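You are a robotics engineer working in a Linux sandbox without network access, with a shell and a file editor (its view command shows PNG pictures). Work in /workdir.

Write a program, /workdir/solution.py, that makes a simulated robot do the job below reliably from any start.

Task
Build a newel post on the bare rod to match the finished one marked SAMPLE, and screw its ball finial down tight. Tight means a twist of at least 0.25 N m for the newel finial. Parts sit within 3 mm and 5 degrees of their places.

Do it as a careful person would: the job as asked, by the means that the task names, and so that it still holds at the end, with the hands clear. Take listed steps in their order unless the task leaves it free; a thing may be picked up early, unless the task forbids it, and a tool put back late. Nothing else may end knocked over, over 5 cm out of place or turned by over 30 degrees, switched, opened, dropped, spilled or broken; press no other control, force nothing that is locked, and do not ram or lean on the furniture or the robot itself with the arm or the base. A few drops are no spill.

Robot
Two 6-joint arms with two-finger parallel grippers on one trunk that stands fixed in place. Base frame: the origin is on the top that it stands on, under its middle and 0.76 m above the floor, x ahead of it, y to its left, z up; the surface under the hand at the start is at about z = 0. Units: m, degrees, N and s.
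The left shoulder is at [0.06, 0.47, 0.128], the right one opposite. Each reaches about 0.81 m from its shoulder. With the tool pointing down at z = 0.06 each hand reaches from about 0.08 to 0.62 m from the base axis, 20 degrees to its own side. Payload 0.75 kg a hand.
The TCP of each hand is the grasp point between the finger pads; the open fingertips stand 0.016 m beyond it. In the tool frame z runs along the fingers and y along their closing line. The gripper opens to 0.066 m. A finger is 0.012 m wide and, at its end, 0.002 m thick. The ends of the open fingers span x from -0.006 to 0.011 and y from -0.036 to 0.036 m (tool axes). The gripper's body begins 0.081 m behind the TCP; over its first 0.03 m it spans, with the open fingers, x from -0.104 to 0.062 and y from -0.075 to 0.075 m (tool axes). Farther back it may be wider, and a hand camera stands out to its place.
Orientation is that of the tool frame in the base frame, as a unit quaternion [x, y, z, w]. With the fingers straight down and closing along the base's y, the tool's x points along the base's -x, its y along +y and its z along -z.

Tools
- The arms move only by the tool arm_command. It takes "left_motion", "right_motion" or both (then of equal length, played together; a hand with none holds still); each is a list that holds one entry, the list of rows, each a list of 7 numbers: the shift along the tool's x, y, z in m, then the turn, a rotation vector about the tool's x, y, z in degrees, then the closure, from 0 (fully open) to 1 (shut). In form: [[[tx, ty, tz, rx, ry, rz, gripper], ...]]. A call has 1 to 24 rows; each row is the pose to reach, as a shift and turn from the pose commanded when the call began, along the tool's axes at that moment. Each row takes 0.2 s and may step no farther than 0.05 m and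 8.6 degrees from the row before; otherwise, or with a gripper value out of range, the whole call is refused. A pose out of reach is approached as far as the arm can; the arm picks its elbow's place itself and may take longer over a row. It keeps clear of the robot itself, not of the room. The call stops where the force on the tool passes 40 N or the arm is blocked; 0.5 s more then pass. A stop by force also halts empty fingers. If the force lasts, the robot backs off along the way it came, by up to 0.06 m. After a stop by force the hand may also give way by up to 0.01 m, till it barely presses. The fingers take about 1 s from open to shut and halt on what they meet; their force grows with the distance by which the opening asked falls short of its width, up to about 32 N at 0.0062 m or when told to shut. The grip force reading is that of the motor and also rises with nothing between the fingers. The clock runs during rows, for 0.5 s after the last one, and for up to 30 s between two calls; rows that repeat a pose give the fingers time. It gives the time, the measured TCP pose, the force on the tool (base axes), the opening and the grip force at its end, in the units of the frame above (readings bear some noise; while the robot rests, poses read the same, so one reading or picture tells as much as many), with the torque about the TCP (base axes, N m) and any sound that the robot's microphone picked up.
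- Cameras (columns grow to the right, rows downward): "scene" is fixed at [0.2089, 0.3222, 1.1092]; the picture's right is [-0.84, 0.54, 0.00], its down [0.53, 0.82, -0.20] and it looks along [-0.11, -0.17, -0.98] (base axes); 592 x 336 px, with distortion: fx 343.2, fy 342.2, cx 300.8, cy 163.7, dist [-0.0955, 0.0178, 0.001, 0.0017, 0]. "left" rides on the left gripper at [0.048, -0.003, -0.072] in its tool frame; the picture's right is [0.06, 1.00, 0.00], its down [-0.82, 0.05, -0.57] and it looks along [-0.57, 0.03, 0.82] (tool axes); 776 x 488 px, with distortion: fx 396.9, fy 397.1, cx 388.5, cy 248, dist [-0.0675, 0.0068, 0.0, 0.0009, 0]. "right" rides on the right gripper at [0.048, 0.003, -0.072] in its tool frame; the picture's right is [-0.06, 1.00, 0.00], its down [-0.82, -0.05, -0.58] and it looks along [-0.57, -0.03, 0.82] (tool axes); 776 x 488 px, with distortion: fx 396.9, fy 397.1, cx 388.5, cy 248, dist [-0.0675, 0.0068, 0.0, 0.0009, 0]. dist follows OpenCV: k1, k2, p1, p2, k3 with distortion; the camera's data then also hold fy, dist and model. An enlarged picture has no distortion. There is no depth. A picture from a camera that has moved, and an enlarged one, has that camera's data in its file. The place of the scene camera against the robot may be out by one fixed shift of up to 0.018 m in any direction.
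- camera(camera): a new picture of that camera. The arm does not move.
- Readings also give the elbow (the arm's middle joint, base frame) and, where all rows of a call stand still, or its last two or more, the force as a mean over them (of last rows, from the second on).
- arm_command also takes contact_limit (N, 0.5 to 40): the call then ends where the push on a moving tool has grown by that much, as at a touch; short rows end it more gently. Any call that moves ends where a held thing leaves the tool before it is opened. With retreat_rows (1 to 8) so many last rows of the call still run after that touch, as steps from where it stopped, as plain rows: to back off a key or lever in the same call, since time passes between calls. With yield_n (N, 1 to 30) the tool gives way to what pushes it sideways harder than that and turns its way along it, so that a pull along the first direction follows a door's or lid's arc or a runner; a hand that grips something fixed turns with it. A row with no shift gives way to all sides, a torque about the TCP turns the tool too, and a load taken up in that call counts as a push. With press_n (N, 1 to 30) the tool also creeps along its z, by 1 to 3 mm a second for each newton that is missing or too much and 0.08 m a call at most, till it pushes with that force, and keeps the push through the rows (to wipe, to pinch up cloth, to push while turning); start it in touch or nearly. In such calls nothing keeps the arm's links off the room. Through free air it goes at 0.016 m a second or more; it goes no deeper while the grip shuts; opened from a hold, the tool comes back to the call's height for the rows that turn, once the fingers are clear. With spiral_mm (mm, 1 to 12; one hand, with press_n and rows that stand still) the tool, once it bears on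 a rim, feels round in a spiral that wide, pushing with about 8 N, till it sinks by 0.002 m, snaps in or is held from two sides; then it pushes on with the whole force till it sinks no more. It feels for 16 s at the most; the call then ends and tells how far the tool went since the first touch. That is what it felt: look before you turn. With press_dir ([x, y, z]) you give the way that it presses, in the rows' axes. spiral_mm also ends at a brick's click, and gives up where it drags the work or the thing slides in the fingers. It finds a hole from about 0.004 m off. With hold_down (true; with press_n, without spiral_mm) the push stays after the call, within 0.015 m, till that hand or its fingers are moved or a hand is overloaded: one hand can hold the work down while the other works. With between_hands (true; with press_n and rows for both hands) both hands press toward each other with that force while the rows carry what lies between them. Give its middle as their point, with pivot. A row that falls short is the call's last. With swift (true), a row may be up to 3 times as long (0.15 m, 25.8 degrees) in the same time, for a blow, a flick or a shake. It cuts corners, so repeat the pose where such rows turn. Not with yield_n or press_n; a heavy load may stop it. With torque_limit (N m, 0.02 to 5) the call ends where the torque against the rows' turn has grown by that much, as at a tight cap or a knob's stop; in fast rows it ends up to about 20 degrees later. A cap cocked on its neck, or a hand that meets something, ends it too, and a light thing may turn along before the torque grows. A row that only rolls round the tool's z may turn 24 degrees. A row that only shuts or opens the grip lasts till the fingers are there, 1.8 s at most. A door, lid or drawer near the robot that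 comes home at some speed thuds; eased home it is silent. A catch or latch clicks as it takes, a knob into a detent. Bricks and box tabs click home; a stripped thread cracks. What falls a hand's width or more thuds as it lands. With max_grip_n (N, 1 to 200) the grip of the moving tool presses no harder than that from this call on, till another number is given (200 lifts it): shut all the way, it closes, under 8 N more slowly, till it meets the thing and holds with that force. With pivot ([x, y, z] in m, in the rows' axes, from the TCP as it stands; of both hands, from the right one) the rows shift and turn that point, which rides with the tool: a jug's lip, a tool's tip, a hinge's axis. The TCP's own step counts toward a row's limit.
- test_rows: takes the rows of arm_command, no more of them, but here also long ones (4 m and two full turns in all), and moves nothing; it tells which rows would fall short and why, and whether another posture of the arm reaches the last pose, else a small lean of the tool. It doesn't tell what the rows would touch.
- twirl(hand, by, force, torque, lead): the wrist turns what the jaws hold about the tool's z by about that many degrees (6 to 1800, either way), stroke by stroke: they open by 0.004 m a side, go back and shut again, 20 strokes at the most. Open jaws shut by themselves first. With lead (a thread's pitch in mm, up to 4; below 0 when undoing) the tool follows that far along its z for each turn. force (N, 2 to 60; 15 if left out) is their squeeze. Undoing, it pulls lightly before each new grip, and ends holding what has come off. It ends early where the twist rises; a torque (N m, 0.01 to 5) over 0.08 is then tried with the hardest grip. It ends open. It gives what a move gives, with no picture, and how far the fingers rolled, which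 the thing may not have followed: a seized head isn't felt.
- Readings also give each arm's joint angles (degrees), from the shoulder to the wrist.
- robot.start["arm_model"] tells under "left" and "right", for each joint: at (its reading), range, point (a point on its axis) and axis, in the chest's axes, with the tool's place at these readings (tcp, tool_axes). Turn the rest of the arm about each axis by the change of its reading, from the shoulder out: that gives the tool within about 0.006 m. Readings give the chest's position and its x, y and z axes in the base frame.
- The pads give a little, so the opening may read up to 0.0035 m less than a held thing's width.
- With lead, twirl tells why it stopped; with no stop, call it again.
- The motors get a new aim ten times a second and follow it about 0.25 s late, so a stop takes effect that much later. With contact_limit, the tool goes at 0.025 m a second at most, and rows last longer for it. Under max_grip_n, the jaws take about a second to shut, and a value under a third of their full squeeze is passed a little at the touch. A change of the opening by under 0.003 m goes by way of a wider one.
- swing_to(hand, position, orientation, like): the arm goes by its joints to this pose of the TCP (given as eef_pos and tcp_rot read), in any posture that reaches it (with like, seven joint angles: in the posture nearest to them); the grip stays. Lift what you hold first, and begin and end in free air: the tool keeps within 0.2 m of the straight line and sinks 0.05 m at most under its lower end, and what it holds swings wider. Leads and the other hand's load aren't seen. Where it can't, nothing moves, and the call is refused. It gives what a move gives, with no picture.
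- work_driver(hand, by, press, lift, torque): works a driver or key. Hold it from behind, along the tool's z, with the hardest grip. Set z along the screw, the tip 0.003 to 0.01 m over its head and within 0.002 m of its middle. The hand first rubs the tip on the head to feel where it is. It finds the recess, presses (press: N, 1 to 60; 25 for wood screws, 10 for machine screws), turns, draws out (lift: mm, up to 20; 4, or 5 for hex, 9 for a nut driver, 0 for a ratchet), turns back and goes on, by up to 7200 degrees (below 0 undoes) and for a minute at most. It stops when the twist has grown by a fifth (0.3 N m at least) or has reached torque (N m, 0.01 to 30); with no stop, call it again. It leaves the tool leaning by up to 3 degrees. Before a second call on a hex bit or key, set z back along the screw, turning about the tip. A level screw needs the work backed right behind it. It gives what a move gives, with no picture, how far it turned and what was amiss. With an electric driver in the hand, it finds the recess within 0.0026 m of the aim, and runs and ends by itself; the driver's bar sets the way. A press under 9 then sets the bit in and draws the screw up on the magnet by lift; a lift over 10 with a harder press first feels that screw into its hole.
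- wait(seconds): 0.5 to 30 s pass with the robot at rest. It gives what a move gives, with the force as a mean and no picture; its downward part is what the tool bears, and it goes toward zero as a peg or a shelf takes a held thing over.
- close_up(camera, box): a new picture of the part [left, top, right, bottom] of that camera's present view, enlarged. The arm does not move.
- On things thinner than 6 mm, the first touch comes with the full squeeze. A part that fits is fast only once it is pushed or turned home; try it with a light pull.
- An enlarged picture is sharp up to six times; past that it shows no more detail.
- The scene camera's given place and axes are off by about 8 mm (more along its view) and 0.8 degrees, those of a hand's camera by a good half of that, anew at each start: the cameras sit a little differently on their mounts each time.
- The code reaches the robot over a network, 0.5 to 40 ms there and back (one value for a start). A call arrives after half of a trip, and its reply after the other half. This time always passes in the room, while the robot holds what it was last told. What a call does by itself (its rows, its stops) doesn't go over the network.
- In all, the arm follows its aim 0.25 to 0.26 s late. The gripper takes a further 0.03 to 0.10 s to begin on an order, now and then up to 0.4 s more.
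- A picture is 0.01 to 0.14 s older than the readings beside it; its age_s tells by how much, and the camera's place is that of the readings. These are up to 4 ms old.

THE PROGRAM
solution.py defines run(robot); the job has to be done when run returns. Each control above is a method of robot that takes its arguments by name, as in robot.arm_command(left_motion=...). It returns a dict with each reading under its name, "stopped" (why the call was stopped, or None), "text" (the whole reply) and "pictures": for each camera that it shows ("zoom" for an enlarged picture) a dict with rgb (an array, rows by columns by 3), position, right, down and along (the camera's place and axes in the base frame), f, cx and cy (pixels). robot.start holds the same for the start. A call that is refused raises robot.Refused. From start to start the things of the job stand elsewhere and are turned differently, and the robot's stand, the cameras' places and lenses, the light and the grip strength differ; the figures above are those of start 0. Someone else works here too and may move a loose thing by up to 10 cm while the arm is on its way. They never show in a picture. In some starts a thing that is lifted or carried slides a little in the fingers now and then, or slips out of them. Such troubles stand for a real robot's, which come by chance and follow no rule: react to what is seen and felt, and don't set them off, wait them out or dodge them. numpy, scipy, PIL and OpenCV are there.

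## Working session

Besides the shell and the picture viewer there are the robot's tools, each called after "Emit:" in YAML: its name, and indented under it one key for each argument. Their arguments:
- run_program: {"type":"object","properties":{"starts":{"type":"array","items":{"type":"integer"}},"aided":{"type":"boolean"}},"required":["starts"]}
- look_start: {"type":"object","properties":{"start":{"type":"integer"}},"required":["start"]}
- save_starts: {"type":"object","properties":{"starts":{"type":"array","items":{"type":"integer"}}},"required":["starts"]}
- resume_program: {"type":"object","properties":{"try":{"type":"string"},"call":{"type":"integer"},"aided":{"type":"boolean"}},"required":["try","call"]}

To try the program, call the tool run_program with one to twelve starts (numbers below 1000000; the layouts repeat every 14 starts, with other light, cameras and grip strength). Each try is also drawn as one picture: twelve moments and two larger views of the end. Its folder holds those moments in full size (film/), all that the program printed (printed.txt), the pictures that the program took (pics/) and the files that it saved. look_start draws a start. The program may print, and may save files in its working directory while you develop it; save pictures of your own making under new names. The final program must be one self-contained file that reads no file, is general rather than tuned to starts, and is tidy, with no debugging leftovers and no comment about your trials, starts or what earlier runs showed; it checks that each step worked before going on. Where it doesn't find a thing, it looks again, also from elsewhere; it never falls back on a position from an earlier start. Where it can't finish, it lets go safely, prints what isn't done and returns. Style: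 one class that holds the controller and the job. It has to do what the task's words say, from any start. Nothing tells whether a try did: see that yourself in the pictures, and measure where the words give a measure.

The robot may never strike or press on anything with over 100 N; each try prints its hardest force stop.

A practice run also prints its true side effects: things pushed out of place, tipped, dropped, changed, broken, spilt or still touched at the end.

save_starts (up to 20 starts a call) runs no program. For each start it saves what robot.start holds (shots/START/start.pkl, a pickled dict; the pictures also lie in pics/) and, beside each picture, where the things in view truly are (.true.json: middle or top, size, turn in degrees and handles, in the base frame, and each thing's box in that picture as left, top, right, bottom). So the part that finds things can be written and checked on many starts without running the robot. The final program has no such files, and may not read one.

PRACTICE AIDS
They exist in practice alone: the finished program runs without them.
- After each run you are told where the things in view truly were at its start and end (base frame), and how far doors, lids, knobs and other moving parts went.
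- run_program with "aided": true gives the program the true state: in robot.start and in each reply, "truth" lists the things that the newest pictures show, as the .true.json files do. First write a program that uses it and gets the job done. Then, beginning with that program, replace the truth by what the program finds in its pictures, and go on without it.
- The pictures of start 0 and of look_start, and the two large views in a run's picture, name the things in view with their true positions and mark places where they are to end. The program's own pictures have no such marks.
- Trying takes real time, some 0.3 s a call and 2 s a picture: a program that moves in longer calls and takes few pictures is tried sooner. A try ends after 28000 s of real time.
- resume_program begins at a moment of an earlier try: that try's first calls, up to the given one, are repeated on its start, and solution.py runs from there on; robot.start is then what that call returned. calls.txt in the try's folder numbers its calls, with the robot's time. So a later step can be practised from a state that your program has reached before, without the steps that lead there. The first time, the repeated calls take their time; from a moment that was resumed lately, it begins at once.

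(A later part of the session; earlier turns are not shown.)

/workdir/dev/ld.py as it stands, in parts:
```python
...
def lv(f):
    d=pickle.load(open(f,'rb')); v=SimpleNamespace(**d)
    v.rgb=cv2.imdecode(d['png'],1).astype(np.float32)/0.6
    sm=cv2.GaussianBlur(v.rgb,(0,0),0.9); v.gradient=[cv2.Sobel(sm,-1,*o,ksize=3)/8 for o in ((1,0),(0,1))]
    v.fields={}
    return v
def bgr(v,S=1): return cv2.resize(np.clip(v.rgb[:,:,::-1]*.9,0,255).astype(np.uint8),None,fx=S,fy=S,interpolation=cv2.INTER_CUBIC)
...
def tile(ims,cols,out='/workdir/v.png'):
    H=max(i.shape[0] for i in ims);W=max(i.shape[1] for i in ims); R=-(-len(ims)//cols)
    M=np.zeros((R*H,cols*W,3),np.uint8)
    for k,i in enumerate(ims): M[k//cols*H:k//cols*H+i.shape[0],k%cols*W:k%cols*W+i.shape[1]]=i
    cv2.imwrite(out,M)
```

```bash
cd /workdir && cat src/c_ctrl.py
```

```text
# ---------------------------------------------------------------- the controller and the job

class JobError(Exception):
    """A step that can't be finished."""


class NewelBuilder:
    """Drives the robot and builds the post."""

    def __init__(self, robot):
        self.robot = robot
        self.readings = robot.start
        self.arms = [self.describe_arm(hand) for hand in ("left", "right")]
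        self.plate = None           # position and yaw of the plate with the bare rod
        self.sample = None          # position of the sample
        self.loose = {}             # where each part that is still to be fitted stands
        self.stack = []             # the parts on the rod, from the bottom up

    def describe_arm(self, hand):
        model, picture = self.robot.start["arm_model"][hand], self.robot.start["pictures"][hand]
        tcp, tool = np.array(self.readings[hand + "_eef_pos"]), np.array(model["tool_axes"]).T
        camera = make_view(picture)
        return SimpleNamespace(
            hand=hand, sense=np.sign(model["axis"][0][2]), closure=0.0,
            shoulder=np.add(self.readings["chest position"], model["point"][1]),
            command=(tcp, tool), trend=np.zeros(6), offsets=np.zeros(6), held=None,
            lag=np.stack([JOINT_SAG, JOINT_PLAY], 1),
            lag_doubt=np.array([np.diag([0.2, 0.03 + 0.15 * play]) ** 2 for play in JOINT_PLAY]),
            mount=tool.T @ (camera.position - tcp), mount_axes=tool.T @ camera.axes,
            mount_twist=np.zeros(3), sightings=[], plate=None)

    # ------------------------------------------------------------ moving

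    def call(self, control, **arguments):
        reply = getattr(self.robot, control)(**arguments)
        if "left_eef_pos" in reply:
            self.readings = reply
        return reply

    def reading(self, arm, name):
        return np.array(self.readings[f"{arm.hand}_{name}"], float)

    def joints(self, arm):
        """The joint readings, made finer with the TCP reading."""
        coarse = np.delete(self.reading(arm, "joint angles"), 2)
        fine = inverse_kinematics(arm, self.reading(arm, "eef_pos"), forward_kinematics(arm, coarse)[1])
        return fine if fine is not None and np.abs(fine - coarse).max() < 2 else coarse

    def pose(self, arm):
        """Where the TCP truly is, as far as the calibration knows."""
        return forward_kinematics(arm, self.joints(arm) + arm.offsets)

    def reaches(self, arm, point, axes, margin=3.0):
        return inverse_kinematics(arm, point, axes, margin) is not None

    def aim(self, arm, q, point, axes):
        """The joint readings of a pose, and the command that gets there from q against friction."""
        goal = inverse_kinematics(arm, point, axes)
        if goal is None:
            raise JobError(f"the {arm.hand} arm can't reach {np.round(point, 3)}")
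        goal = goal - arm.offsets
        arm.trend = np.where(np.abs(goal - q) > 0.03, np.sign(goal - q), arm.trend)
        return goal, goal + arm.lag[:, 0] + arm.trend * arm.lag[:, 1]

    def learn_lag(self, arm, before):
        """Update each joint's sag and play from the move just made, as a Kalman filter does."""
        q, commanded = self.joints(arm), inverse_kinematics(arm, *arm.command)
        if commanded is None or np.abs(commanded - q).max() > 12:
            return
        for joint, (lag, doubt) in enumerate(zip(arm.lag, arm.lag_doubt)):
            share = np.array([1.0, arm.trend[joint]])
            surprise = commanded[joint] - q[joint] - share @ lag
            sliding = (q[joint] - before[joint]) * arm.trend[joint] > 0.08
            if sliding or surprise * arm.trend[joint] > 0:
                gain = doubt @ share / (share @ doubt @ share + JOINT_SCATTER[joint] ** 2)
                lag += gain * surprise
                doubt -= np.outer(gain, share @ doubt)

    def doubt_sag(self, arm, distance):
        """The sag changes with the posture, and with the load as if the hand had gone some way."""
        arm.lag_doubt[:, 0, 0] += (distance * SAG_PER_METRE) ** 2 + 0.02**2

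    def send(self, arm, poses, **options):
        """Command a run of poses as rows, and keep track of the pose commanded last."""
        reply, rows, last = None, [], arm.command
        for point, axes in poses:
            spin = to_rotvec(last[1].T @ axes)
            count = int(max(np.linalg.norm(point - last[0]) / 0.048, np.linalg.norm(spin) / 8.3)) + 1
            rows += [(last[0] + (point - last[0]) * i / count, last[1] @ from_rotvec(spin * i / count))
                     for i in range(1, count + 1)]
            last = point, axes
        for first in range(0, len(rows), 20):
            origin, frame = arm.command
            motion = [[*map(float, frame.T @ (point - origin)), *map(float, to_rotvec(frame.T @ axes)),
                       arm.closure] for point, axes in rows[first:first + 20]]
            reply = self.call("arm_command", **{arm.hand + "_motion": [motion]}, **options)
            arm.command = rows[first:first + 20][-1]
            if reply["stopped"]:
                self.forget_command(arm)
                break
        return reply

    def forget_command(self, arm):
        """After a stop, or a move that the robot steered itself, the command is where the arm is."""
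        arm.command = forward_kinematics(arm, self.joints(arm))
        self.doubt_sag(arm, 0.1)

    def follow(self, arm, path, free=True, **options):
        """Take the true TCP through these poses. In free air the arm's sag is learnt on the way."""
        q, commands = self.joints(arm), []
        for point, axes in path:
            q, command = self.aim(arm, q, point, axes)
            commands.append(forward_kinematics(arm, command))
        start = self.joints(arm)
        self.doubt_sag(arm, np.linalg.norm(path[-1][0] - self.pose(arm)[0]))
        reply = self.send(arm, commands, **options)
        if free and not reply["stopped"]:
            self.learn_lag(arm, start)
        return reply

    def line(self, start, end, step=0.025, angle=6.0):
        """Poses on the straight way between two poses."""
        spin = to_rotvec(start[1].T @ end[1])
        count = int(max(np.linalg.norm(end[0] - start[0]) / step, np.linalg.norm(spin) / angle)) + 1
        return [(start[0] + (end[0] - start[0]) * t, start[1] @ from_rotvec(spin * t))
                for t in np.arange(1, count + 1) / count]

    def move(self, arm, point, axes=None, step=0.025, **options):
        here = self.pose(arm)
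        return self.follow(arm, self.line(here, (point, here[1] if axes is None else axes), step), **options)

    def settle(self, arm, point, axes, tolerance=0.0007, step=0.01):
        """Move to a pose in free air and correct until the readings agree with it."""
        for _ in range(4):
            self.move(arm, point, axes, step)
            reached = self.pose(arm)
            if (np.linalg.norm(reached[0] - point) < tolerance
                    and np.linalg.norm(to_rotvec(reached[1].T @ axes)) < 0.8):
                break

    def swing(self, arm, point, axes):
        """Go by the joints to a pose in free air."""
        before = self.joints(arm)
        _, command = self.aim(arm, before, point, axes)
        command = np.clip(command, JOINT_LOW + 0.5, JOINT_HIGH - 0.5)
        position, frame = forward_kinematics(arm, command)
        reply = self.call("swing_to", hand=arm.hand, position=position.tolist(),
                          orientation=Rotation.from_matrix(frame).as_quat().tolist(),
                          like=np.insert(command, 2, 0).tolist())
        arm.command = position, frame
        self.doubt_sag(arm, 0.2)
        if reply["stopped"]:
            self.forget_command(arm)
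            raise JobError(f"the {arm.hand} arm was stopped on its way: {reply['stopped']}")
        self.learn_lag(arm, before)

    def set_jaws(self, arm, opening, force=200):
        """Open or shut the jaws where the hand is, and give the opening that they come to."""
        arm.closure = float(np.clip(1 - opening / FULL_OPENING, 0, 1))
        self.send(arm, [arm.command] * 4, max_grip_n=force)
        return float(self.reading(arm, "gripper_width"))

    # ------------------------------------------------------------ seeing

    def camera_pose(self, arm, q, offsets, twist):
        tcp, tool = forward_kinematics(arm, q + offsets)
        tips = np.array([PAD_X, 0, 0.016])
        mount = tips + from_rotvec(twist) @ (arm.mount - tips)
        return tcp + tool @ mount, tool @ from_rotvec(twist) @ arm.mount_axes

    def look(self, arm):
        """A picture from the hand's camera, at its calibrated pose and with the fingers masked."""
        picture = self.call("camera", camera=arm.hand)["pictures"][arm.hand]
        q = self.joints(arm)
        view = make_view(picture, *self.camera_pose(arm, q, arm.offsets, arm.mount_twist))
        view.q, view.tool = q, self.pose(arm)
        opening = float(self.reading(arm, "gripper_width"))
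        for side in (-1, 1):
            outline = FINGER_OUTLINE * [1, side, 1] + [0, side * opening / 2, 0]
            a, b, c, d = project(view, outline @ view.tool[1].T + view.tool[0])
            corners = np.array([b + 900 * unit(a - b), b, c, c + 900 * unit(d - c)])
            cv2.fillPoly(view.blind, [corners.round().astype(np.int32)], 1)
        view.blind = cv2.dilate(view.blind, np.ones((9, 9), np.uint8))
        return view

    def calibrate_mount(self, arm, views):
        """Find where the camera sits on the hand from the open fingers, which are dark in every view."""
        darkest = np.minimum(np.max([view.rgb for view in views], axis=0), 110)
        view = make_view(self.robot.start["pictures"][arm.hand], arm.mount, arm.mount_axes, darkest)
        edges = finger_edges(float(self.reading(arm, "gripper_width")))
        shifts = box_points((-0.015, 0.015), (-0.015, 0.015), (-0.015, 0.015), (37, 37, 16)) @ view.axes.T
        shift, _ = best_shift(view, edges, shifts, 3.0)
        fit = fit_pose(view, lambda camera: edges, shift, np.eye(3), 0.003, 0.5, (6, 4, 3, 2), PINCH)
        if fit.support > 0.6:
            arm.mount, arm.mount_axes = fit.axes.T @ (arm.mount - fit.position), fit.axes.T @ arm.mount_axes
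        return fit.support

    def stack_top(self):
        return PLATE_TOP + sum(PARTS[name].height for name in self.stack)

    def sight_plate(self, arm, view, centre, half):
        """Find the plate and its rod in a view, and calibrate the arm by it. Says whether it did."""
        score, position, yaw = search_plate(view, centre, half)
        if score < 0.3:
            return False
        fit = fit_post(view, position, turn("z", yaw), min(self.stack_top(), ROD_TOP - 0.005))
        if fit.support < 0.6 or fit.rod_support < 0.6:
            return False
        arm.plate = arm.plate or SimpleNamespace(position=position, yaw=yaw)
        square = turn("z", 90 * np.round((arm.plate.yaw - bearing(fit.axes[:, 0])) / 90))
        axes = fit.axes @ square
        arm.sightings.append((view.q, axes.T @ (view.position - fit.position), axes.T @ view.axes))
        self.calibrate_joints(arm)
        position, frame = self.camera_pose(arm, view.q, arm.offsets, arm.mount_twist)
        arm.tip = position + frame @ view.axes.T @ (fit.position + ROD_TOP * axes[:, 2] - view.position)
        return True

    def calibrate_joints(self, arm):
        """Fit the joints' offsets and the plate's place to all the arm's sightings of the plate."""
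        def misfit(x):
            plate, flat = np.array([x[9], x[10], 0]) / 1000, turn("z", x[11])
            errors = [x[:3] / 0.7, x[3:6] / 3, x[6:9] / 0.4]
            for q, position, axes in arm.sightings:
                expected = self.camera_pose(arm, q, x[:6], x[6:9])
                errors += [(plate + flat @ position - expected[0]) / 0.0015,
                           to_rotvec(flat @ axes @ expected[1].T) / 0.3]
            return np.concatenate(errors)

        guess = np.r_[arm.offsets, arm.mount_twist, 1000 * arm.plate.position[:2], arm.plate.yaw]
        x = least_squares(misfit, guess).x
        arm.offsets, arm.mount_twist = x[:6], x[6:9]
        arm.plate = SimpleNamespace(position=np.array([x[9], x[10], 0]) / 1000, yaw=x[11])

    def scene_view(self, centre, half):
        """An enlarged view from the scene camera of the bench around a point."""
        whole = make_view(self.robot.start["pictures"]["scene"])
        rim = project(whole, circle_edges(centre, half, 16)[:, :3])
        size = np.array(whole.blind.shape[::-1])
        low, high = np.clip(rim.min(0), 0, size - 40), np.clip(rim.max(0), 40, size)
        reply = self.call("close_up", camera="scene", box=[int(v) for v in (*low, *high)])
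        return make_view(reply["pictures"]["zoom"])
```

```bash
cd /workdir && cat src/d_job.py src/z_tail.py dev/devbase.py
```

```text
    # ------------------------------------------------------------ picking up

    def obstacles(self, arm, but=None):
        """Everything known to stand on the bench, as upright cylinders."""
        posts = [(*place[:2], PARTS[name].radius, place[2] + PARTS[name].height)
                 for name, place in self.loose.items() if name != but]
        rod = arm.plate.position[:2]
        return posts + ROBOT_POSTS + [(*rod, ROD_RADIUS + 0.005, ROD_TOP), (*rod, 0.031, self.stack_top())]

    def grip_point(self, name, place, tool):
        """Where the TCP goes to hold a standing part, with the fingertips just off the ground."""
        tips = np.array([[-0.005, 0, 0.016], [0.010, 0, 0.016]]) - PINCH
        height = max(PARTS[name].grip, 0.001 - (tips @ tool[2]).min())
        return place + height * UP - tool @ PINCH

    def opening_for(self, name):
        return min(2 * PARTS[name].radius + 0.016, FULL_OPENING)

    def room_for_grip(self, arm, name, tool):
        """How far the hand stays from everything else when it holds the part with these axes."""
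        tcp = self.grip_point(name, self.loose[name], tool)
        if not all(self.reaches(arm, tcp + height * UP, tool, 5) for height in (0, 0.1, 0.2)):
            return -1.0
        posts = self.obstacles(arm, name)
        body = HAND_BODY @ tool.T + tcp
        fingers = finger_points(self.opening_for(name)) @ tool.T + tcp
        return min(gap_to_posts(body, posts) - 0.004, body[:, 2].min() - 0.014, gap_to_posts(fingers, posts))

    def plan_grip(self, arm, name, leans):
        """The tool's axes for picking a part up: the first of these leans that leaves room."""
        plans = []
        for lean in leans:
            for azimuth in range(-180, 180, 5):
                tool = leaning_tool(azimuth, lean)
                room = self.room_for_grip(arm, name, tool)
                if room > 0:
                    q = inverse_kinematics(arm, self.grip_point(name, self.loose[name], tool), tool)
                    effort = np.abs(q - self.joints(arm))[3:].max()
                    plans.append((min(room, 0.012) - 0.00002 * effort - 0.00012 * abs(lean - leans[0]), tool))
        if not plans:
            raise JobError(f"no room to take hold of the {name}")
        return max(plans, key=lambda plan: plan[0])[1]

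    def pick(self, arm, name, leans, force=200):
        tool = self.plan_grip(arm, name, leans)
        arm.closure = 1 - self.opening_for(name) / FULL_OPENING
        self.swing(arm, self.grip_point(name, self.loose[name], tool) + 0.2 * UP, tool)
        for height, step, search in ((0.1, 0.03, 0.025), (0.04, 0.02, 0.006), (0.02, 0.007, 0.003), (0, 0.005, 0.003)):
            self.move(arm, self.grip_point(name, self.loose[name], tool) + height * UP, tool, step)
            self.loose[name] = fit_part(self.look(arm), PARTS[name], self.loose[name], search, 0.008).position
        width = self.set_jaws(arm, 0, force)
        place = fit_part(self.look(arm), PARTS[name], self.loose[name], 0.004, 0.004).position
        tcp, tool = self.pose(arm)
        arm.held = SimpleNamespace(name=name, position=tool.T @ (place - tcp), axes=tool.T, width=width)
        self.doubt_sag(arm, 0.1)

    # ------------------------------------------------------------ the held part

    def held_pose(self, arm):
        tcp, tool = self.pose(arm)
        return tcp + tool @ arm.held.position, tool @ arm.held.axes

    def still_holds(self, arm):
        return self.reading(arm, "gripper_width") > arm.held.width - 0.008

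    def see_held(self, arm):
        """Measure how the part sits in the fingers now. Gives how far it has slid."""
        view, held = self.look(arm), arm.held
        part, (tcp, tool) = PARTS[held.name], view.tool
        view.position, view.axes = tool.T @ (view.position - tcp), tool.T @ view.axes
        middle = part.grip * UP

        def fitted(position, axes):
            return fit_pose(view, lambda camera: part_edges(part, camera), position, axes,
                            (0.003, 0.001, 0.003), (1.0, 3.0, 1.0), pivot=middle)

        fit = fitted(held.position, held.axes)
        if fit.support < 0.75:
            shifts = box_points((-0.014, 0.014), (-0.001, 0.001), (-0.014, 0.014), (33, 3, 33))
            guesses = []
            for tilt in range(-18, 19, 6):
                axes = turn("y", tilt) @ held.axes
                position = held.position + (held.axes - axes) @ middle
                edges = placed(part_edges(part, (view.position - position) @ axes, 0.006), position, axes)
                shift, score = best_shift(view, edges, shifts)
                guesses.append((score - 0.003 * abs(tilt), position + shift, axes))
            fit = max(fit, fitted(*max(guesses, key=lambda guess: guess[0])[1:]), key=lambda fit: fit.support)
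        slide = np.linalg.norm(fit.position - held.position)
        if fit.support > 0.55:
            held.position, held.axes = fit.position, fit.axes
        return slide

    def upright_grip(self, arm, azimuth):
        """The tool's axes that hold the part upright, with the fingers toward the azimuth."""
        axis = arm.held.axes[:, 2]
        across = unit(np.array([0.0, 1.0, 0.0]) - axis * axis[1])
        forward = np.cross(axis, across)
        return turn("z", azimuth) @ np.stack([forward, -across, axis])

    def carrying_pose(self, arm, foot, azimuth):
        """The TCP's pose that puts the held part upright with its foot at this point."""
        tool = self.upright_grip(arm, azimuth)
        return foot - tool @ arm.held.position, tool

    def pivot_held(self, arm, lean):
        """With the part on the rod and the grip eased, lean the fingers further about their pads."""
        tcp, tool = self.pose(arm)
        foot, axes = self.held_pose(arm)
        azimuth, start = tool_angles(tool)
        pads = foot + UP * max(np.clip((tcp + tool @ PINCH - foot)[2], 0, PARTS[arm.held.name].height), 0)
        pinch = tool.T @ (pads - tcp)
        self.set_jaws(arm, 0, 5)
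        tools = [leaning_tool(azimuth, angle) for angle in np.linspace(start, lean, int(abs(lean - start) / 1.5) + 2)]
        self.follow(arm, [(pads - axes @ pinch, axes) for axes in tools[1:]], free=False)
        self.set_jaws(arm, 0, 200)
        tcp, tool = self.pose(arm)
        arm.held.position, arm.held.axes = tool.T @ (foot - tcp), tool.T

def run(robot):
    NewelBuilder(robot).run()

import pickle, time
np.set_printoptions(precision=1,suppress=True,linewidth=200)
class Dev(NewelBuilder):
    def __init__(s,robot):
        global DEV; DEV=s; s.n=0; s.jf=open('joints.log','w'); s.lf=open('dev.log','w'); s.tr={}; s.nv=0
        super().__init__(robot); s.upd(robot.start)
    def upd(s,r):
        for t in r.get('truth') or []:
            if t['name'].startswith('newel'): s.tr[t['name'][6:]]=t
    def log(s,*a): print(s.n,*a,file=s.lf,flush=True)
    def call(s,control,**k):
        r=super().call(control,**k); s.n+=1; s.upd(r); s.last=r
        if 'left_eef_pos' in r:
            h=k.get('hand') or ('right' if 'right_motion' in k else 'left')
            a=s.arms[h=='right']; p,R=s.pose(a)
            extra=[l for l in r['text'].split('\n') if not l.startswith(('t:','left_','right_','chest','left joints','right joints'))]
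            s.log(control,h[0],'t',r['t'],'p',p*1000,'az %.0f lean %.1f'%(bearing(np.cross(UP,R[:,1])),np.degrees(np.arccos(-R[2,2]))),'F',r[h+'_contact_force'],'w %.1f'%(1000*r[h+'_gripper_width']),r[h+'_finger_force'],{x:y for x,y in k.items() if x not in ('left_motion','right_motion','position','orientation','like','hand')} or '',' | '.join(extra))
        return r
    def send(s,arm,poses,**o):
        q0=s.joints(arm); r=super().send(arm,poses,**o); c=inverse_kinematics(arm,*arm.command)
        if c is not None: print(s.n,arm.hand[0],r['t'],int(bool(r['stopped'])),len(poses),*np.round(np.r_[q0,c,s.joints(arm)],3),file=s.jf,flush=True)
        return r
    def keep(s,v,tag,**more):
        d={k:x for k,x in vars(v).items() if k not in ('gradient','rgb','fields')}; d.update(more)
        d['png']=cv2.imencode('.png',np.clip(v.rgb*0.6,0,255).astype(np.uint8))[1]; d['truth']=dict(s.tr)
        pickle.dump(d,open('view_%03d_%s.pkl'%(s.n,tag),'wb')); return v
    def look(s,arm):
        import inspect
        return s.keep(super().look(arm),inspect.stack()[1].function)
    def scene_view(s,c,h): return s.keep(super().scene_view(c,h),'scene',centre_=c)
    def show(s,*names):
        s.call('camera',camera='scene')
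        s.log('TRUTH',*[(n,s.tr[n]['centre'],s.tr[n]['tilt'],s.tr[n]['yaw']) for n in names if n in s.tr])

def hover(spot,z,az,lean,back):
    return np.array([*(spot-back*heading(az))[:2],z]),leaning_tool(az,lean)

_fp=fit_part
def fit_part(*a):
    f=_fp(*a); DEV.log('fit',f.position*1000,'%.2f'%f.support); return f
```

```bash
cd /workdir && for f in dev/e9.py dev/e10.py dev/e11.py dev/e12.py dev/ld.py dev/t_samp.py dev/t_surv.py dev/t_side.py; do echo "#### $f"; cat $f; done; ls runs
```

```text
#### dev/e9.py
def run(robot):
    d=Dev(robot); L,R=d.arms
    c=np.array([*d.tr['foot plate']['centre'][:2],0])
    for k,(az,lean,back,z) in enumerate(((-105,40,.06,.33),(-150,45,.05,.29),(-125,25,.04,.28))):
        d.swing(L,*hover(c,z,az,lean,back))
        if k==0: m=L.mount; d.log('mount',d.calibrate_mount(L),(L.mount-m)*1000)
        d.log('plate',d.sight_plate(L,d.look(L),c,0.07),L.offsets,L.mount_twist,L.plate and (L.plate.position-c)*1000)
    plans={'foot cover':(-100,24),'tube':(-130,30),'collar':(-170,25),'urn':(-130,30),'bead':(-130,45),'neck ring':(-150,45),'finial':(-125,45)}
    for i,name in enumerate(plans):
        d.show(name); part=PARTS[name]
        d.loose={n:np.array([*d.tr[n]['centre'][:2],d.tr[n]['foot_top_z'][0]]) for n in PARTS if n not in d.stack}
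        d.move(L,*hover(c,.275,-125,plans[name][1],.02))
        d.log('plate',d.sight_plate(L,d.look(L),c,0.07),L.offsets,L.mount_twist,L.plate and (L.plate.position-c)*1000,(L.tip-c)*1000)
        T=leaning_tool(*plans[name]); d.log('room',name,d.room_for_grip(L,name,T)); d.plan_grip=lambda *a:T
        d.pick(L,name,None); d.log('HELD',name,L.held.position*1000,L.held.width)
        az=plans[name][0]; foot=d.held_pose(L)[0]; tip=L.tip
        d.move(L,*d.carrying_pose(L,np.array([*foot[:2],.265]),az),.02)
        if not d.still_holds(L): print(name,'lost'); return
        az=-125
        d.move(L,*d.carrying_pose(L,tip+.028*UP,az),.02)
        if not d.still_holds(L): print(name,'lost'); return
        d.log('slide',d.see_held(L)*1000,L.held.position*1000)
        for h,st in ((.015,.005),(.006,.003)):
            d.move(L,*d.carrying_pose(L,tip+h*UP,az),st)
        d.show(name,'foot plate'); e=(np.array(d.tr[name]['centre'])-d.tr['foot plate']['centre'])[:2]*1000
        d.move(L,*d.carrying_pose(L,tip-.010*UP,az),.002,free=False); z=d.held_pose(L)[0][2]-tip[2]; d.show(name,'foot plate')
        print(name,'err',e,'depth %.1f'%(z*1000),'true %.0f'%(1000*d.tr[name]['foot_top_z'][0]-237))
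        if name==FINIAL: break
        if z>-.005: return
        seat=d.stack_top()
        d.move(L,*d.carrying_pose(L,np.array([*tip[:2],max(ROD_TOP-part.height-.008,seat)]),az),.004,free=False); d.show(name,'foot plate')
        if plans[name][1]<42:
            d.pivot_held(L,44); d.show(name,'foot plate'); d.log('slide',d.see_held(L)*1000,L.held.position*1000,tool_angles(d.upright_grip(L,0)))
        z0=d.held_pose(L)[0][2]; n=int((z0-seat)/.04)+1
        for k in range(1,n+1):
            a=az+(-30*k/n if i==0 else 0); z=z0+(seat-.001-z0)*k/n
            r=d.move(L,*d.carrying_pose(L,np.array([*tip[:2],z+tip[2]-ROD_TOP]),a),.006,free=False,contact_limit=12); d.log('foot',(d.held_pose(L)[0]-[*tip[:2],z])*1000); d.show(name,'foot plate')
            if r['stopped']: break
        d.set_jaws(L,d.opening_for(name)); L.held=None; d.show(name,'foot plate'); d.stack.append(name)
        p,A=d.pose(L); a=tool_angles(A)[0]
        d.move(L,p-.05*A[:,2],A,.01); d.move(L,np.array([*(p-.05*A[:,2])[:2],.3]),A); d.show(name,'foot plate')
    d.look(L); d.set_jaws(L,.066); d.show(FINIAL); p,A=d.pose(L); d.move(L,p-.06*A[:,2],A,.01); d.show(FINIAL); d.look(L)
#### dev/e10.py
def run(robot):
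    d=Dev(robot); L,R=d.arms
    d.move(R,d.pose(R)[0]*[1,1,0]+.36*UP,step=.04)
    d.swing(L,*hover(np.array([.15,.12,0]),.38,-115,35,0)); d.look(L)
    d.swing(R,*hover(np.array([.15,-.24,0]),.38,115,35,0)); d.look(R)
    for a,azs in ((L,(-105,-150,-125)),(R,(110,160,135))):
        V=[]
        for az,(lean,back,z) in zip(azs,((40,.04,.33),(45,.03,.29),(25,.03,.28))):
            d.show(); c=np.array([*d.tr['foot plate']['centre'][:2],0])
            d.swing(a,*hover(c,z,az,lean,back)); V.append(d.look(a))
            d.log('plate',d.sight_plate(a,V[-1],c,0.12),a.offsets,a.mount_twist,a.plate and (a.plate.position-c)*1000)
        m=a.mount; d.log('mount',d.calibrate_mount(a,V),(a.mount-m)*1000); d.calibrate_joints(a); d.log(a.offsets,(a.plate.position-c)*1000)
        if a is L:
            B=np.array([0.09,0.21,0])
            for az,lean,back,z in ((-110,45,.07,.27),(-175,45,.07,.27),(-20,45,.07,.27)):
                d.swing(L,*hover(B,z,az,lean,back)); d.look(L)
    def side(a,spot,b,dist,z):
        along=unit(spot+.135*UP-(spot+dist*heading(b)+z*UP)); right=unit(np.cross(UP,along)); cam=np.stack([right,np.cross(along,right),along],1)
        T=cam@a.mount_axes.T; return spot+dist*heading(b)+z*UP-T@a.mount,T
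    d.move(R,d.pose(R)[0]+[.1,-.1,.05],step=.04)
    d.swing(R,*side(R,c,-45,.3,.25)); d.look(R)
    S=np.array([.121,-.325,0])
    for b in (10,35):
        d.swing(R,*side(R,S,b,.3,.25)); d.look(R)
#### dev/e11.py
def calib(d,a,azs):
    V=[]
    for az,(lean,back,z) in zip(azs,((40,.04,.33),(45,.03,.29),(25,.03,.28))):
        d.show(); c=np.array([*d.tr['foot plate']['centre'][:2],0])
        d.swing(a,*hover(c,z,az,lean,back)); V.append(d.look(a))
        d.log('plate',d.sight_plate(a,V[-1],c,0.12),a.offsets,a.mount_twist,a.plate and (a.plate.position-c)*1000)
    d.calibrate_mount(a,V); d.calibrate_joints(a); d.sight_plate(a,d.look(a),c,0.03)
    return c
def run(robot):
    d=Dev(robot); L,R=d.arms
    d.move(R,d.pose(R)[0]*[1,1,0]+.36*UP,step=.04); homeR=d.pose(R); homeL=d.pose(L)
    calib(d,R,(110,160,135)); d.swing(R,*homeR)
    c=calib(d,L,(-105,-150,-125)); tip=L.tip
    name=FINIAL; d.show(name)
    d.loose={n:np.array([*d.tr[n]['centre'][:2],d.tr[n]['foot_top_z'][0]]) for n in PARTS}
    T=leaning_tool(-125,25); d.plan_grip=lambda *a:T
    d.pick(L,name,None); foot=d.held_pose(L)[0]; az=-125
    d.move(L,*d.carrying_pose(L,np.array([*foot[:2],.265]),az),.02)
    d.move(L,*d.carrying_pose(L,tip+.028*UP,az),.02)
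    if not d.still_holds(L): print('lost'); return
    d.log('slide',d.see_held(L)*1000,L.held.position*1000)
    for h,st in ((.015,.005),(.006,.003)):
        d.move(L,*d.carrying_pose(L,tip+h*UP,az),st)
    d.show(name,'foot plate')
    for h in (-.004,-.008):
        d.move(L,*d.carrying_pose(L,tip+h*UP,az),.002,free=False); d.log('depth',(d.held_pose(L)[0]-tip)*1000); d.show(name,'foot plate')
    d.set_jaws(L,.066); L.held=None; d.show(name,'foot plate'); d.log(d.tr[name])
    p,A=d.pose(L); d.move(L,p-.06*A[:,2],A,.01); d.show(FINIAL); d.look(L); d.swing(L,*homeL); d.show(name,'foot plate')
    if d.tr[name]['centre'][2]<.2: print('fell'); return
    foot=R.tip-.003*UP; T=leaning_tool(-110,0)
    d.swing(R,foot+.075*UP,T)
    for h in (.03,0.015,0,0):
        d.move(R,foot+(.0358+h)*UP-T@[PAD_X,0,.006],T,.008)
        f=fit_part(d.look(R),PARTS[name],foot,.004,.002)
    d.log(d.joints(R))
    for k in range(4):
        r=d.call('twirl',hand='right',by=720,force=20,torque=.3,lead=1.5); d.log(r['text']); d.show(name,'foot plate')
        if r['stopped']: break
    d.forget_command(R); p,A=d.pose(R); d.move(R,p+.05*UP,A)
#### dev/e12.py
def side(a,spot,b,dist,z,aimz):
    along=unit(spot+aimz*UP-(spot+dist*heading(b)+z*UP)); right=unit(np.cross(UP,along)); cam=np.stack([right,np.cross(along,right),along],1)
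    T=cam@a.mount_axes.T; return spot+dist*heading(b)+z*UP-T@a.mount,T
def run(robot):
    d=Dev(robot); L,R=d.arms
    d.move(R,d.pose(R)[0]*[1,1,0]+.36*UP,step=.04)
    S=np.array([.121,-.325,0])
    for b,z in ((25,.2),(40,.16)):
        d.swing(R,*side(R,S,b,.3,z,.135)); v=d.look(R)
        for k,(y0,y1) in enumerate(((20,200),(150,330),(280,460))):
            r=d.call('close_up',camera='right',box=[268,y0,508,y1]); d.keep(make_view(r['pictures']['zoom']),'zoom',raw=make_view(d.call('camera',camera='right')['pictures']['right']).axes)
#### dev/ld.py
import sys,glob,pickle
exec(open('/workdir/src/a_head.py').read()+open('/workdir/src/b_vision.py').read())
np.set_printoptions(precision=1,suppress=True,linewidth=170)
def lv(f):
    d=pickle.load(open(f,'rb')); v=SimpleNamespace(**d)
    v.rgb=cv2.imdecode(d['png'],1).astype(np.float32)/0.6
    sm=cv2.GaussianBlur(v.rgb,(0,0),0.9); v.gradient=[cv2.Sobel(sm,-1,*o,ksize=3)/8 for o in ((1,0),(0,1))]
    v.fields={}
    return v
def bgr(v,S=1): return cv2.resize(np.clip(v.rgb[:,:,::-1]*.9,0,255).astype(np.uint8),None,fx=S,fy=S,interpolation=cv2.INTER_CUBIC)
def draw(im,view,edges,fit=None,S=1):
    u=project(view,edges[:,:3])
    for i,a in enumerate(u):
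        c=(0,255,0) if fit is None or len(fit.confirmed)!=len(u) or fit.confirmed[i] else ((0,0,255) if fit.visible[i] else (255,0,0))
        cv2.circle(im,(int((a[0]+.5)*S),int((a[1]+.5)*S)),1,c,-1)
def tile(ims,cols,out='/workdir/v.png'):
    H=max(i.shape[0] for i in ims);W=max(i.shape[1] for i in ims); R=-(-len(ims)//cols)
    M=np.zeros((R*H,cols*W,3),np.uint8)
    for k,i in enumerate(ims): M[k//cols*H:k//cols*H+i.shape[0],k%cols*W:k%cols*W+i.shape[1]]=i
    cv2.imwrite(out,M)
#### dev/t_samp.py
exec(open('/workdir/dev/ld.py').read())
import time
for f in sorted(glob.glob('/workdir/runs/016*/view_003*')+glob.glob('/workdir/runs/016*/view_005*')):
    v=lv(f); s=np.array([.15,.12 if '003' in f else -.24,0]); t=time.time(); fit=find_post(v,s,.25,[]); l=find_label(v,s,.25)
    print(f[14:], fit and (fit.position*1000,round(fit.support,2),round(fit.rod_support,2)), l if l is None else l*1000,'%.1f'%(time.time()-t))
for f in sorted(glob.glob('/workdir/runs/016*/view_03[46]*')):
    v=lv(f); t=time.time(); out=[]
    for p,yaw in search_plates(v,np.array([.09,-.33,0]),.09):
        fit=fit_pose(v,lambda c:plate_edges(),p,turn('z',yaw),.02,1,(8,6,4,3)); out.append(fit)
    fit=max(out,key=lambda f:f.support); s0=fit.support
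    top=top_of(list(PARTS)[:-1]); ball=PARTS[FINIAL]; seat=fit.position+top*fit.axes[:,2]
    e=placed(part_edges(ball,v.position-seat),seat,np.eye(3)); side=v.axes[:,0]
    sh,sc=best_shift(v,e,np.linspace(-.012,.012,49)[:,None]*side)
    axes=from_rotvec(np.degrees(np.cross(UP,sh)/top))@fit.axes
    order=read_order(v,fit.position,axes); whole=stacked(order)
    f2=fit_pose(v,lambda c:np.vstack([plate_edges(),part_edges(whole,c)]),fit.position,axes,.005,1,(4,3,2))
    print(f[14:-8],fit.position*1000,'%.2f %.2f'%(s0,out[0].support),'shift %.1f %.2f'%(1000*sh@side,sc),order==list(PARTS) or order,'%.2f'%f2.confirmed[len(plate_edges()):].mean(),'%.1f'%(time.time()-t))
for f in sorted(glob.glob('/workdir/runs/016*/view_032*')):
    v=lv(f); fit=find_post(v,np.array([.14,-.02,0]),.05,[]); print(f[14:],fit and (fit.position*1000,fit.axes[:,2]*57,round(fit.support,2),round(fit.rod_support,2)))
#### dev/t_surv.py
exec(open('/workdir/dev/ld.py').read())
import time
from multiprocessing import Pool
cv2.setNumThreads(1)
names=list(PARTS)
def one(f):
    v=lv(f); T={n:np.array(v.truth[n]['centre'][:2]) for n in names}; t=time.time()
    F=find_parts(v,names,np.array([.11,.2,0]),.2,[]); out=[]
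    for n in names:
        good=[c for c in find_parts.claims if c[1]==n and np.linalg.norm(c[2][:2]-T[n])<.03]
        junk=[c[0] for c in find_parts.claims if c[1]==n and min(np.linalg.norm(c[2][:2]-p) for p in T.values())>.04]
        ok='-' if n not in F else ('' if np.linalg.norm(F[n][:2]-T[n])<.03 else 'WRONG')
        out.append('%s%s %3.0f/%2.0f z%2.0f'%(n[:4],ok,1000*max([c[0] for c in good],default=-.099),1000*max(junk,default=0),1000*F[n][2] if n in F else -9))
    return f[14:-8]+' '+' | '.join(out)+' %.0fs'%(time.time()-t)
if __name__=='__main__':
    for r in Pool(2).map(one,[f for p in sys.argv[1:] for f in sorted(glob.glob('/workdir/runs/'+p))]): print(r)
#### dev/t_side.py
exec(open('/workdir/dev/ld.py').read())
import json
def load(png):
    p=json.load(open(png[:-4]+'.json')); p['rgb']=cv2.imread(png)[:,:,::-1].copy(); return p
order=['foot cover','tube','collar','urn','bead','neck ring','finial']
S=stacked(order); ims=[]
for k in (11,14,17):
    v=make_view(load('/workdir/runs/005_start4/pics/%03d_zoom.png'%k)); pos=np.array([.121,-.325,0]); best=None
    for dx in np.arange(-.02,.021,.005):
        p=pos+[dx,0,0]; e=placed(part_edges(S,v.position-p),p,np.eye(3))
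        sh,sc=best_shift(v,e,box_points((0,0),(-.03,.03),(-.025,.025),(1,81,67)),3.)
        if best is None or sc>best[0]: best=sc,p+sh
    f=fit_pose(v,lambda c:part_edges(S,c,.0015),best[1],np.eye(3),.01,2,(12,8,6,4,3),pivot=UP*v.position[2])
    print(k,best[0],f.position*1000,to_rotvec(f.axes),f.support)
    im=bgr(v,2); draw(im,v,placed(part_edges(S,(v.position-f.position)@f.axes,.001),f.position,f.axes),None,2)
    u=int(project(v,f.position+f.axes[:,2]*v.position[2])[0]*2); ims.append(im[::-1,max(u-330,0):u+330])
tile(ims,3)
002_start1
003_start4
004_start4
005_start4
006_start4
006_start7
007_start4
008_start5
008_start7
009_start5
010_start5
011_start5
012_start5
013_start0
013_start1
013_start5
014_start1
015_start1
016_start16
016_start17
016_start20
016_start22
016_start23
016_start24
017_start1
017_start2
018_start17
```

```bash
cd /workdir && ls runs/017* | head -50; cat runs/017*/dev.log | cut -c1-260 | tail -50; cat runs/017*/printed.txt
```

```text
runs/017_start1:
calls.txt
dev.log
film
film.png
joints.log
pics
printed.txt
solution.py
view_004_calib.pkl
view_007_calib.pkl
view_010_calib.pkl
view_011_calib.pkl
view_015_calib.pkl
view_018_calib.pkl
view_021_calib.pkl
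view_022_calib.pkl
view_026_pick.pkl
view_028_pick.pkl
view_030_pick.pkl
view_032_pick.pkl
view_034_pick.pkl
view_037_see_held.pkl
view_049_run.pkl
view_054_run.pkl
view_056_run.pkl
view_058_run.pkl
view_060_run.pkl

runs/017_start2:
calls.txt
dev.log
film
film.png
joints.log
pics
printed.txt
solution.py
view_004_calib.pkl
view_007_calib.pkl
view_010_calib.pkl
view_011_calib.pkl
view_015_calib.pkl
view_018_calib.pkl
view_021_calib.pkl
view_022_calib.pkl
view_026_pick.pkl
view_028_pick.pkl
view_030_pick.pkl
view_032_pick.pkl
38 arm_command l t 37.1 p [139.6 -17.6 289.2] az -125 lean 24.9 F [6.5, -19.7, 9.5] w 46.2 28.1  
39 arm_command l t 38.0 p [138.7 -16.6 284.8] az -125 lean 25.5 F [5.3, -20.8, 8.0] w 46.2 28.0  
40 TRUTH ('finial', [0.132, -0.023, 0.272], 1, -89.0) ('foot plate', [0.133, -0.022, 0.118], 0, -90.0)
41 arm_command l t 39.7 p [139.7 -15.2 277. ] az -125 lean 25.5 F [6.8, -18.6, 11.0] w 46.2 28.1  
41 depth [ 0.3 -0.2 -1. ]
42 TRUTH ('finial', [0.133, -0.022, 0.264], 0, -89.0) ('foot plate', [0.134, -0.022, 0.118], 0, -90.0)
43 arm_command l t 41.0 p [139.7 -15.1 276.9] az -124 lean 25.8 F [6.1, -16.8, 11.9] w 46.2 27.9  
43 depth [ 0.2 -0.3 -1.1]
44 TRUTH ('finial', [0.133, -0.022, 0.264], 0, -88.0) ('foot plate', [0.134, -0.022, 0.118], 0, -90.0)
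45 arm_command l t 42.6 p [139.8 -15.  276.8] az -125 lean 25.7 F [3.3, -9.5, 5.0] w 65.7 0.0 {'max_grip_n': 200} 
46 TRUTH ('finial', [0.134, -0.022, 0.264], 0, -88.0) ('foot plate', [0.134, -0.022, 0.118], 0, -90.0)
46 {'name': 'newel finial', 'centre': [0.134, -0.022, 0.264], 'size': [0.047, 0.046, 0.059], 'yaw': -88.0, 'tilt': 0, 'foot_top_z': [0.234, 0.293]}
47 arm_command l t 44.5 p [154.1   5.1 332.5] az -125 lean 25.9 F [-7.4, 16.1, -13.9] w 65.7 0.1  
48 TRUTH ('finial', [0.134, -0.022, 0.264], 0, -88.0)
50 swing_to l t 46.8 p [306.5 413.8 283.6] az -180 lean 0.8 F [9.6, -2.3, 5.5] w 65.7 0.0  
51 TRUTH ('finial', [0.134, -0.022, 0.264], 0, -88.0) ('foot plate', [0.134, -0.022, 0.118], 0, -90.0)
52 swing_to r t 49.1 p [124.7 -19.  304.6] az -110 lean 1.0 F [-2.9, -20.5, -12.0] w 66.2 0.0  
53 arm_command r t 49.9 p [124.3 -13.6 306.8] az -110 lean 0.4 F [-3.7, -21.9, -14.7] w 66.2 0.0  
54 fit [125.2 -16.4 235.1] 0.45
55 arm_command r t 51.0 p [124.6 -16.8 290.7] az -110 lean 0.0 F [2.3, 23.3, 13.0] w 66.2 0.1  
56 fit [125.1 -16.6 235. ] 0.46
57 arm_command r t 52.2 p [124.9 -16.  275. ] az -110 lean 0.2 F [2.9, 22.2, 11.6] w 66.2 0.0  
58 fit [124.3 -13.3 232.5] 0.31
59 arm_command r t 53.1 p [124.6 -17.4 277.2] az -110 lean 0.1 F [-1.9, -19.8, -12.1] w 66.2 0.2  
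60 fit [124.3 -17.8 236. ] 0.62
60 [ 81.9  23.2  48.   -3.6 108.7  12.5]
61 twirl r t 82.0 p [126.3 -18.5 322.4] az 87 lean 0.8 F [-2.0, -13.4, -12.0] w 65.7 0.1 {'by': 720, 'force': 20, 'torque': 0.3, 'lead': 1.5} stopped: the force on the tool changed by as much as was asked; the commanded pose is now the measured one | fingers r
61 t: 82.0
left_eef_pos: [0.3058, 0.4077, 0.2858]
left_tcp_rot: [0.024, 0.999, -0.025, 0.012]
left_contact_force: [2.1, 1.3, 2.9]
left_moment: [-0.08, -0.04, -0.03]
left_gripper_width: 0.0657
left_finger_force: 0.0
left_joint angles: [12.2, -20.2, 0.0, 99.6, 2.6, 98.7, 9.8]
left_elbow: [0.0128, 0.4808, 0.4315]
right_eef_pos: [0.1364, -0.0203, 0.3222]
right_tcp_rot: [0.743, 0.668, 0.02, 0.025]
right_contact_force: [-2.0, -13.4, -12.0]
right_moment: [0.3, -0.01, 0.04]
right_gripper_width: 0.0657
right_finger_force: 0.1
right_joint angles: [82.0, 32.1, 0.0, 23.1, -4.6, 124.7, 175.4]
right_elbow: [0.0893, -0.2617, 0.3492]
chest position: [0.0002, -0.0001, 0.1279]
chest axes: [[1.0, 0.0, 0.0], [0.0, 1.0, 0.0], [0.0, 0.0, 1.0]]
stopped: the force on the tool changed by as much as was asked; the commanded pose is now the measured one
fingers rolled: 140.0
strokes: 2
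62 TRUTH ('finial', [0.134, -0.022, 0.264], 0, -88.0) ('foot plate', [0.134, -0.022, 0.118], 0, -90.0)
Traceback (most recent call last):
  File "solution.py", line 942, in run
    d.forget_command(R); p,A=d.pose(R); d.move(R,p+.05*UP,A)
                                        ~~~~~~^^^^^^^^^^^^^^
  File "solution.py", line 633, in move
    return self.follow(arm, self.line(here, (point, here[1] if axes is None else axes), step), **options)
           ~~~~~~~~~~~^^^^^^^^^^^^^^^^^^^^^^^^^^^^^^^^^^^^^^^^^^^^^^^^^^^^^^^^^^^^^^^^^^^^^^^^^^^^^^^^^^^
  File "solution.py", line 615, in follow
    q, command = self.aim(arm, q, point, axes)
                 ~~~~~~~~^^^^^^^^^^^^^^^^^^^^^
  File "solution.py", line 563, in aim
    raise JobError(f"the {arm.hand} arm can't reach {np.round(point, 3)}")
<run_path>.JobError: the right arm can't reach [ 0.2 -0.   0.3]
Traceback (most recent call last):
  File "solution.py", line 942, in run
    d.forget_command(R); p,A=d.pose(R); d.move(R,p+.05*UP,A)
                                        ~~~~~~^^^^^^^^^^^^^^
  File "solution.py", line 633, in move
    return self.follow(arm, self.line(here, (point, here[1] if axes is None else axes), step), **options)
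           ~~~~~~~~~~~^^^^^^^^^^^^^^^^^^^^^^^^^^^^^^^^^^^^^^^^^^^^^^^^^^^^^^^^^^^^^^^^^^^^^^^^^^^^^^^^^^^
  File "solution.py", line 615, in follow
    q, command = self.aim(arm, q, point, axes)
                 ~~~~~~~~^^^^^^^^^^^^^^^^^^^^^
  File "solution.py", line 563, in aim
    raise JobError(f"the {arm.hand} arm can't reach {np.round(point, 3)}")
<run_path>.JobError: the right arm can't reach [ 0.1 -0.   0.3]
```

```bash
cd /workdir && ls runs/018_start17/pics | head -20; cat runs/018_start17/pics/*zoom.json | head -c 1500; echo; cat runs/018_start17/pics/*right.json | head -c 1500; echo; cat dev/e7.py; cat dev/lag3.py; ls runs/009_start5; head -c 1500 runs/009_start5/joints.log
```

```text
000_left.json
000_left.png
000_right.json
000_right.png
000_scene.json
000_scene.png
003_right.json
003_right.png
004_zoom.json
004_zoom.png
005_right.json
005_right.png
006_zoom.json
006_zoom.png
007_right.json
007_right.png
008_zoom.json
008_zoom.png
010_right.json
010_right.png
{"position": [0.3941, -0.1964, 0.1909], "right": [0.4245, -0.9054, 0.0057], "down": [-0.1718, -0.0743, 0.9824], "along": [-0.8889, -0.418, -0.1872], "f": 1036.1, "cx": 389.9, "cy": 612.7, "age_s": 0.024}{"position": [0.3941, -0.1964, 0.1909], "right": [0.4245, -0.9054, 0.0057], "down": [-0.1716, -0.0742, 0.9824], "along": [-0.889, -0.418, -0.187], "f": 1063.9, "cx": 389.6, "cy": 265.4, "age_s": 0.017}{"position": [0.3941, -0.1965, 0.1909], "right": [0.4246, -0.9054, 0.0058], "down": [-0.1715, -0.0741, 0.9824], "along": [-0.889, -0.4181, -0.1868], "f": 1042.6, "cx": 389.9, "cy": -84.2, "age_s": 0.02}
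{"position": [0.3496, -0.4662, 0.277], "right": [0.062, 0.998, 0.0001], "down": [0.8217, -0.0511, 0.5676], "along": [0.5665, -0.0351, -0.8233], "f": 396.9, "cx": 388.5, "cy": 248.0, "fy": 397.1, "dist": [-0.0675, 0.0068, 0.0, 0.0009, 0], "model": "radial", "age_s": 0.017}{"position": [0.3943, -0.1966, 0.191], "right": [0.4242, -0.9055, 0.0059], "down": [-0.1721, -0.0742, 0.9823], "along": [-0.889, -0.4177, -0.1874], "f": 396.9, "cx": 388.5, "cy": 248.0, "fy": 397.1, "dist": [-0.0675, 0.0068, 0.0, 0.0009, 0], "model": "radial", "age_s": 0.018}{"position": [0.3941, -0.1964, 0.1909], "right": [0.4245, -0.9054, 0.0057], "down": [-0.1718, -0.0742, 0.9824], "along": [-0.8889, -0.418, -0.1871], "f": 396.9, "cx": 388.5, "cy": 248.0, "fy": 397.1, "dist": [-0.0675, 0.0068, 0.0, 0.0009, 0], "model": "radial", "age_s": 0.041}{"position": [0.3941, -0.1965, 0.1909], "right": [0.4245, -0.9054, 0.0058], "down": [-0.1716, -0.0741, 0.9824], "along": [-0.889, -0.4181, -0.1869], "f": 396.9, "cx": 388.5, "cy": 248.0, "fy": 397.1, "dist": [-0.0675, 0.0068, 0.0, 0.0009, 0], "model": "radial", "age_s": 0.034}{"position": [0.3941, -0.1965, 0.1908], "right": [0.4246, -0.9054, 0.0058], "down": [-0.1714, -0.074, 0.9824], "along": [-0.889, -0.4181, -0.1867], "f": 396.9, "cx": 388.5, "cy": 248.0, "fy": 397.1, "dist": [-0.0675, 0.0068, 0.0, 0.0009, 0], "model": "radial", "age_s": 0.023}
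def run(robot):
    d=Dev(robot); L,R=d.arms
    T=leaning_tool(-125,35); P=np.array([.155,-.005,.30])
    d.swing(L,P,T); d.move(L,P,T)
    rng=np.random.default_rng(0)
    for rows in (8,20):
      for i in range(24):
        q=d.joints(L); c0=inverse_kinematics(L,*L.command)
        g,c=d.aim(L,q,P+rng.normal(size=3)*.003,T)
        c=g+np.array([0,-1.7,-1.0,0,.3,.2])+L.trend*JOINT_PLAY
        s=q+np.array([0,-1.7,-1.0,0,.3,.2])+L.trend*JOINT_PLAY*.7
        cs=[c0+(s-c0)*t for t in (.5,1)]+[s+(c-s)*t for t in np.arange(1,rows-1)/(rows-2)]
        d.send(L,[forward_kinematics(L,x) for x in cs])
import sys
exec(open('/workdir/src/a_head.py').read())
np.set_printoptions(precision=2,suppress=True,linewidth=170)
arm=SimpleNamespace(sense=1,shoulder=np.array([.06,.47,.128]))
rows=[l.split() for l in open(sys.argv[1])]
D=np.array([[float(x) for x in r[:1]+r[2:]] for r in rows if int(sys.argv[2])<=int(r[0])<=int(sys.argv[3])])
q0,c,q=D[:,4:10],D[:,10:16],D[:,16:22]
mv=q-q0; lag=c-q; tr=np.sign(c-np.vstack([c[:1]-mv[:1],c[:-1]])); tr=np.where(np.abs(mv)>.0,np.sign(mv),tr)
res=np.zeros_like(lag)
for j in range(6):
    A=np.c_[np.ones(len(q)),tr[:,j]]; x=np.linalg.lstsq(A,lag[:,j],rcond=None)[0]; res[:,j]=lag[:,j]-A@x; print(j,x,res[:,j].std())
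print(np.corrcoef(res.T))
E=[]
for a,r in zip(q,res):
    p0,R0=forward_kinematics(arm,a+r); p,R=forward_kinematics(arm,a); E.append(np.r_[(p-p0)*1000,to_rotvec(R@R0.T)])
E=np.array(E); print(E.std(0)); print(np.corrcoef(E.T)); print([np.corrcoef(E[1:,k],E[:-1,k])[0,1].round(2) for k in range(6)]); print(E[:24].T)
calls.txt
dev.log
film
film.png
pics
printed.txt
solution.py
view_003_run.pkl
view_005_run.pkl
view_007_run.pklhead: cannot open 'runs/009_start5/joints.log' for reading: No such file or directory
```

```bash
cd /workdir && cat > /tmp/a.py <<'E'
exec(open('/workdir/dev/ld.py').read())
fs=sorted(glob.glob('/workdir/runs/016_start17/view_*'))
print([f.split('/')[-1] for f in fs])
tile([bgr(lv(f)) for f in fs if any(k in f for k in ('_003','_005','_016','_018','_032','_034'))],2)
E
python3 /tmp/a.py
```

```text
['view_003_run.pkl', 'view_005_run.pkl', 'view_008_run.pkl', 'view_011_run.pkl', 'view_014_run.pkl', 'view_016_run.pkl', 'view_018_run.pkl', 'view_020_run.pkl', 'view_023_run.pkl', 'view_026_run.pkl', 'view_029_run.pkl', 'view_032_run.pkl', 'view_034_run.pkl', 'view_036_run.pkl']
```

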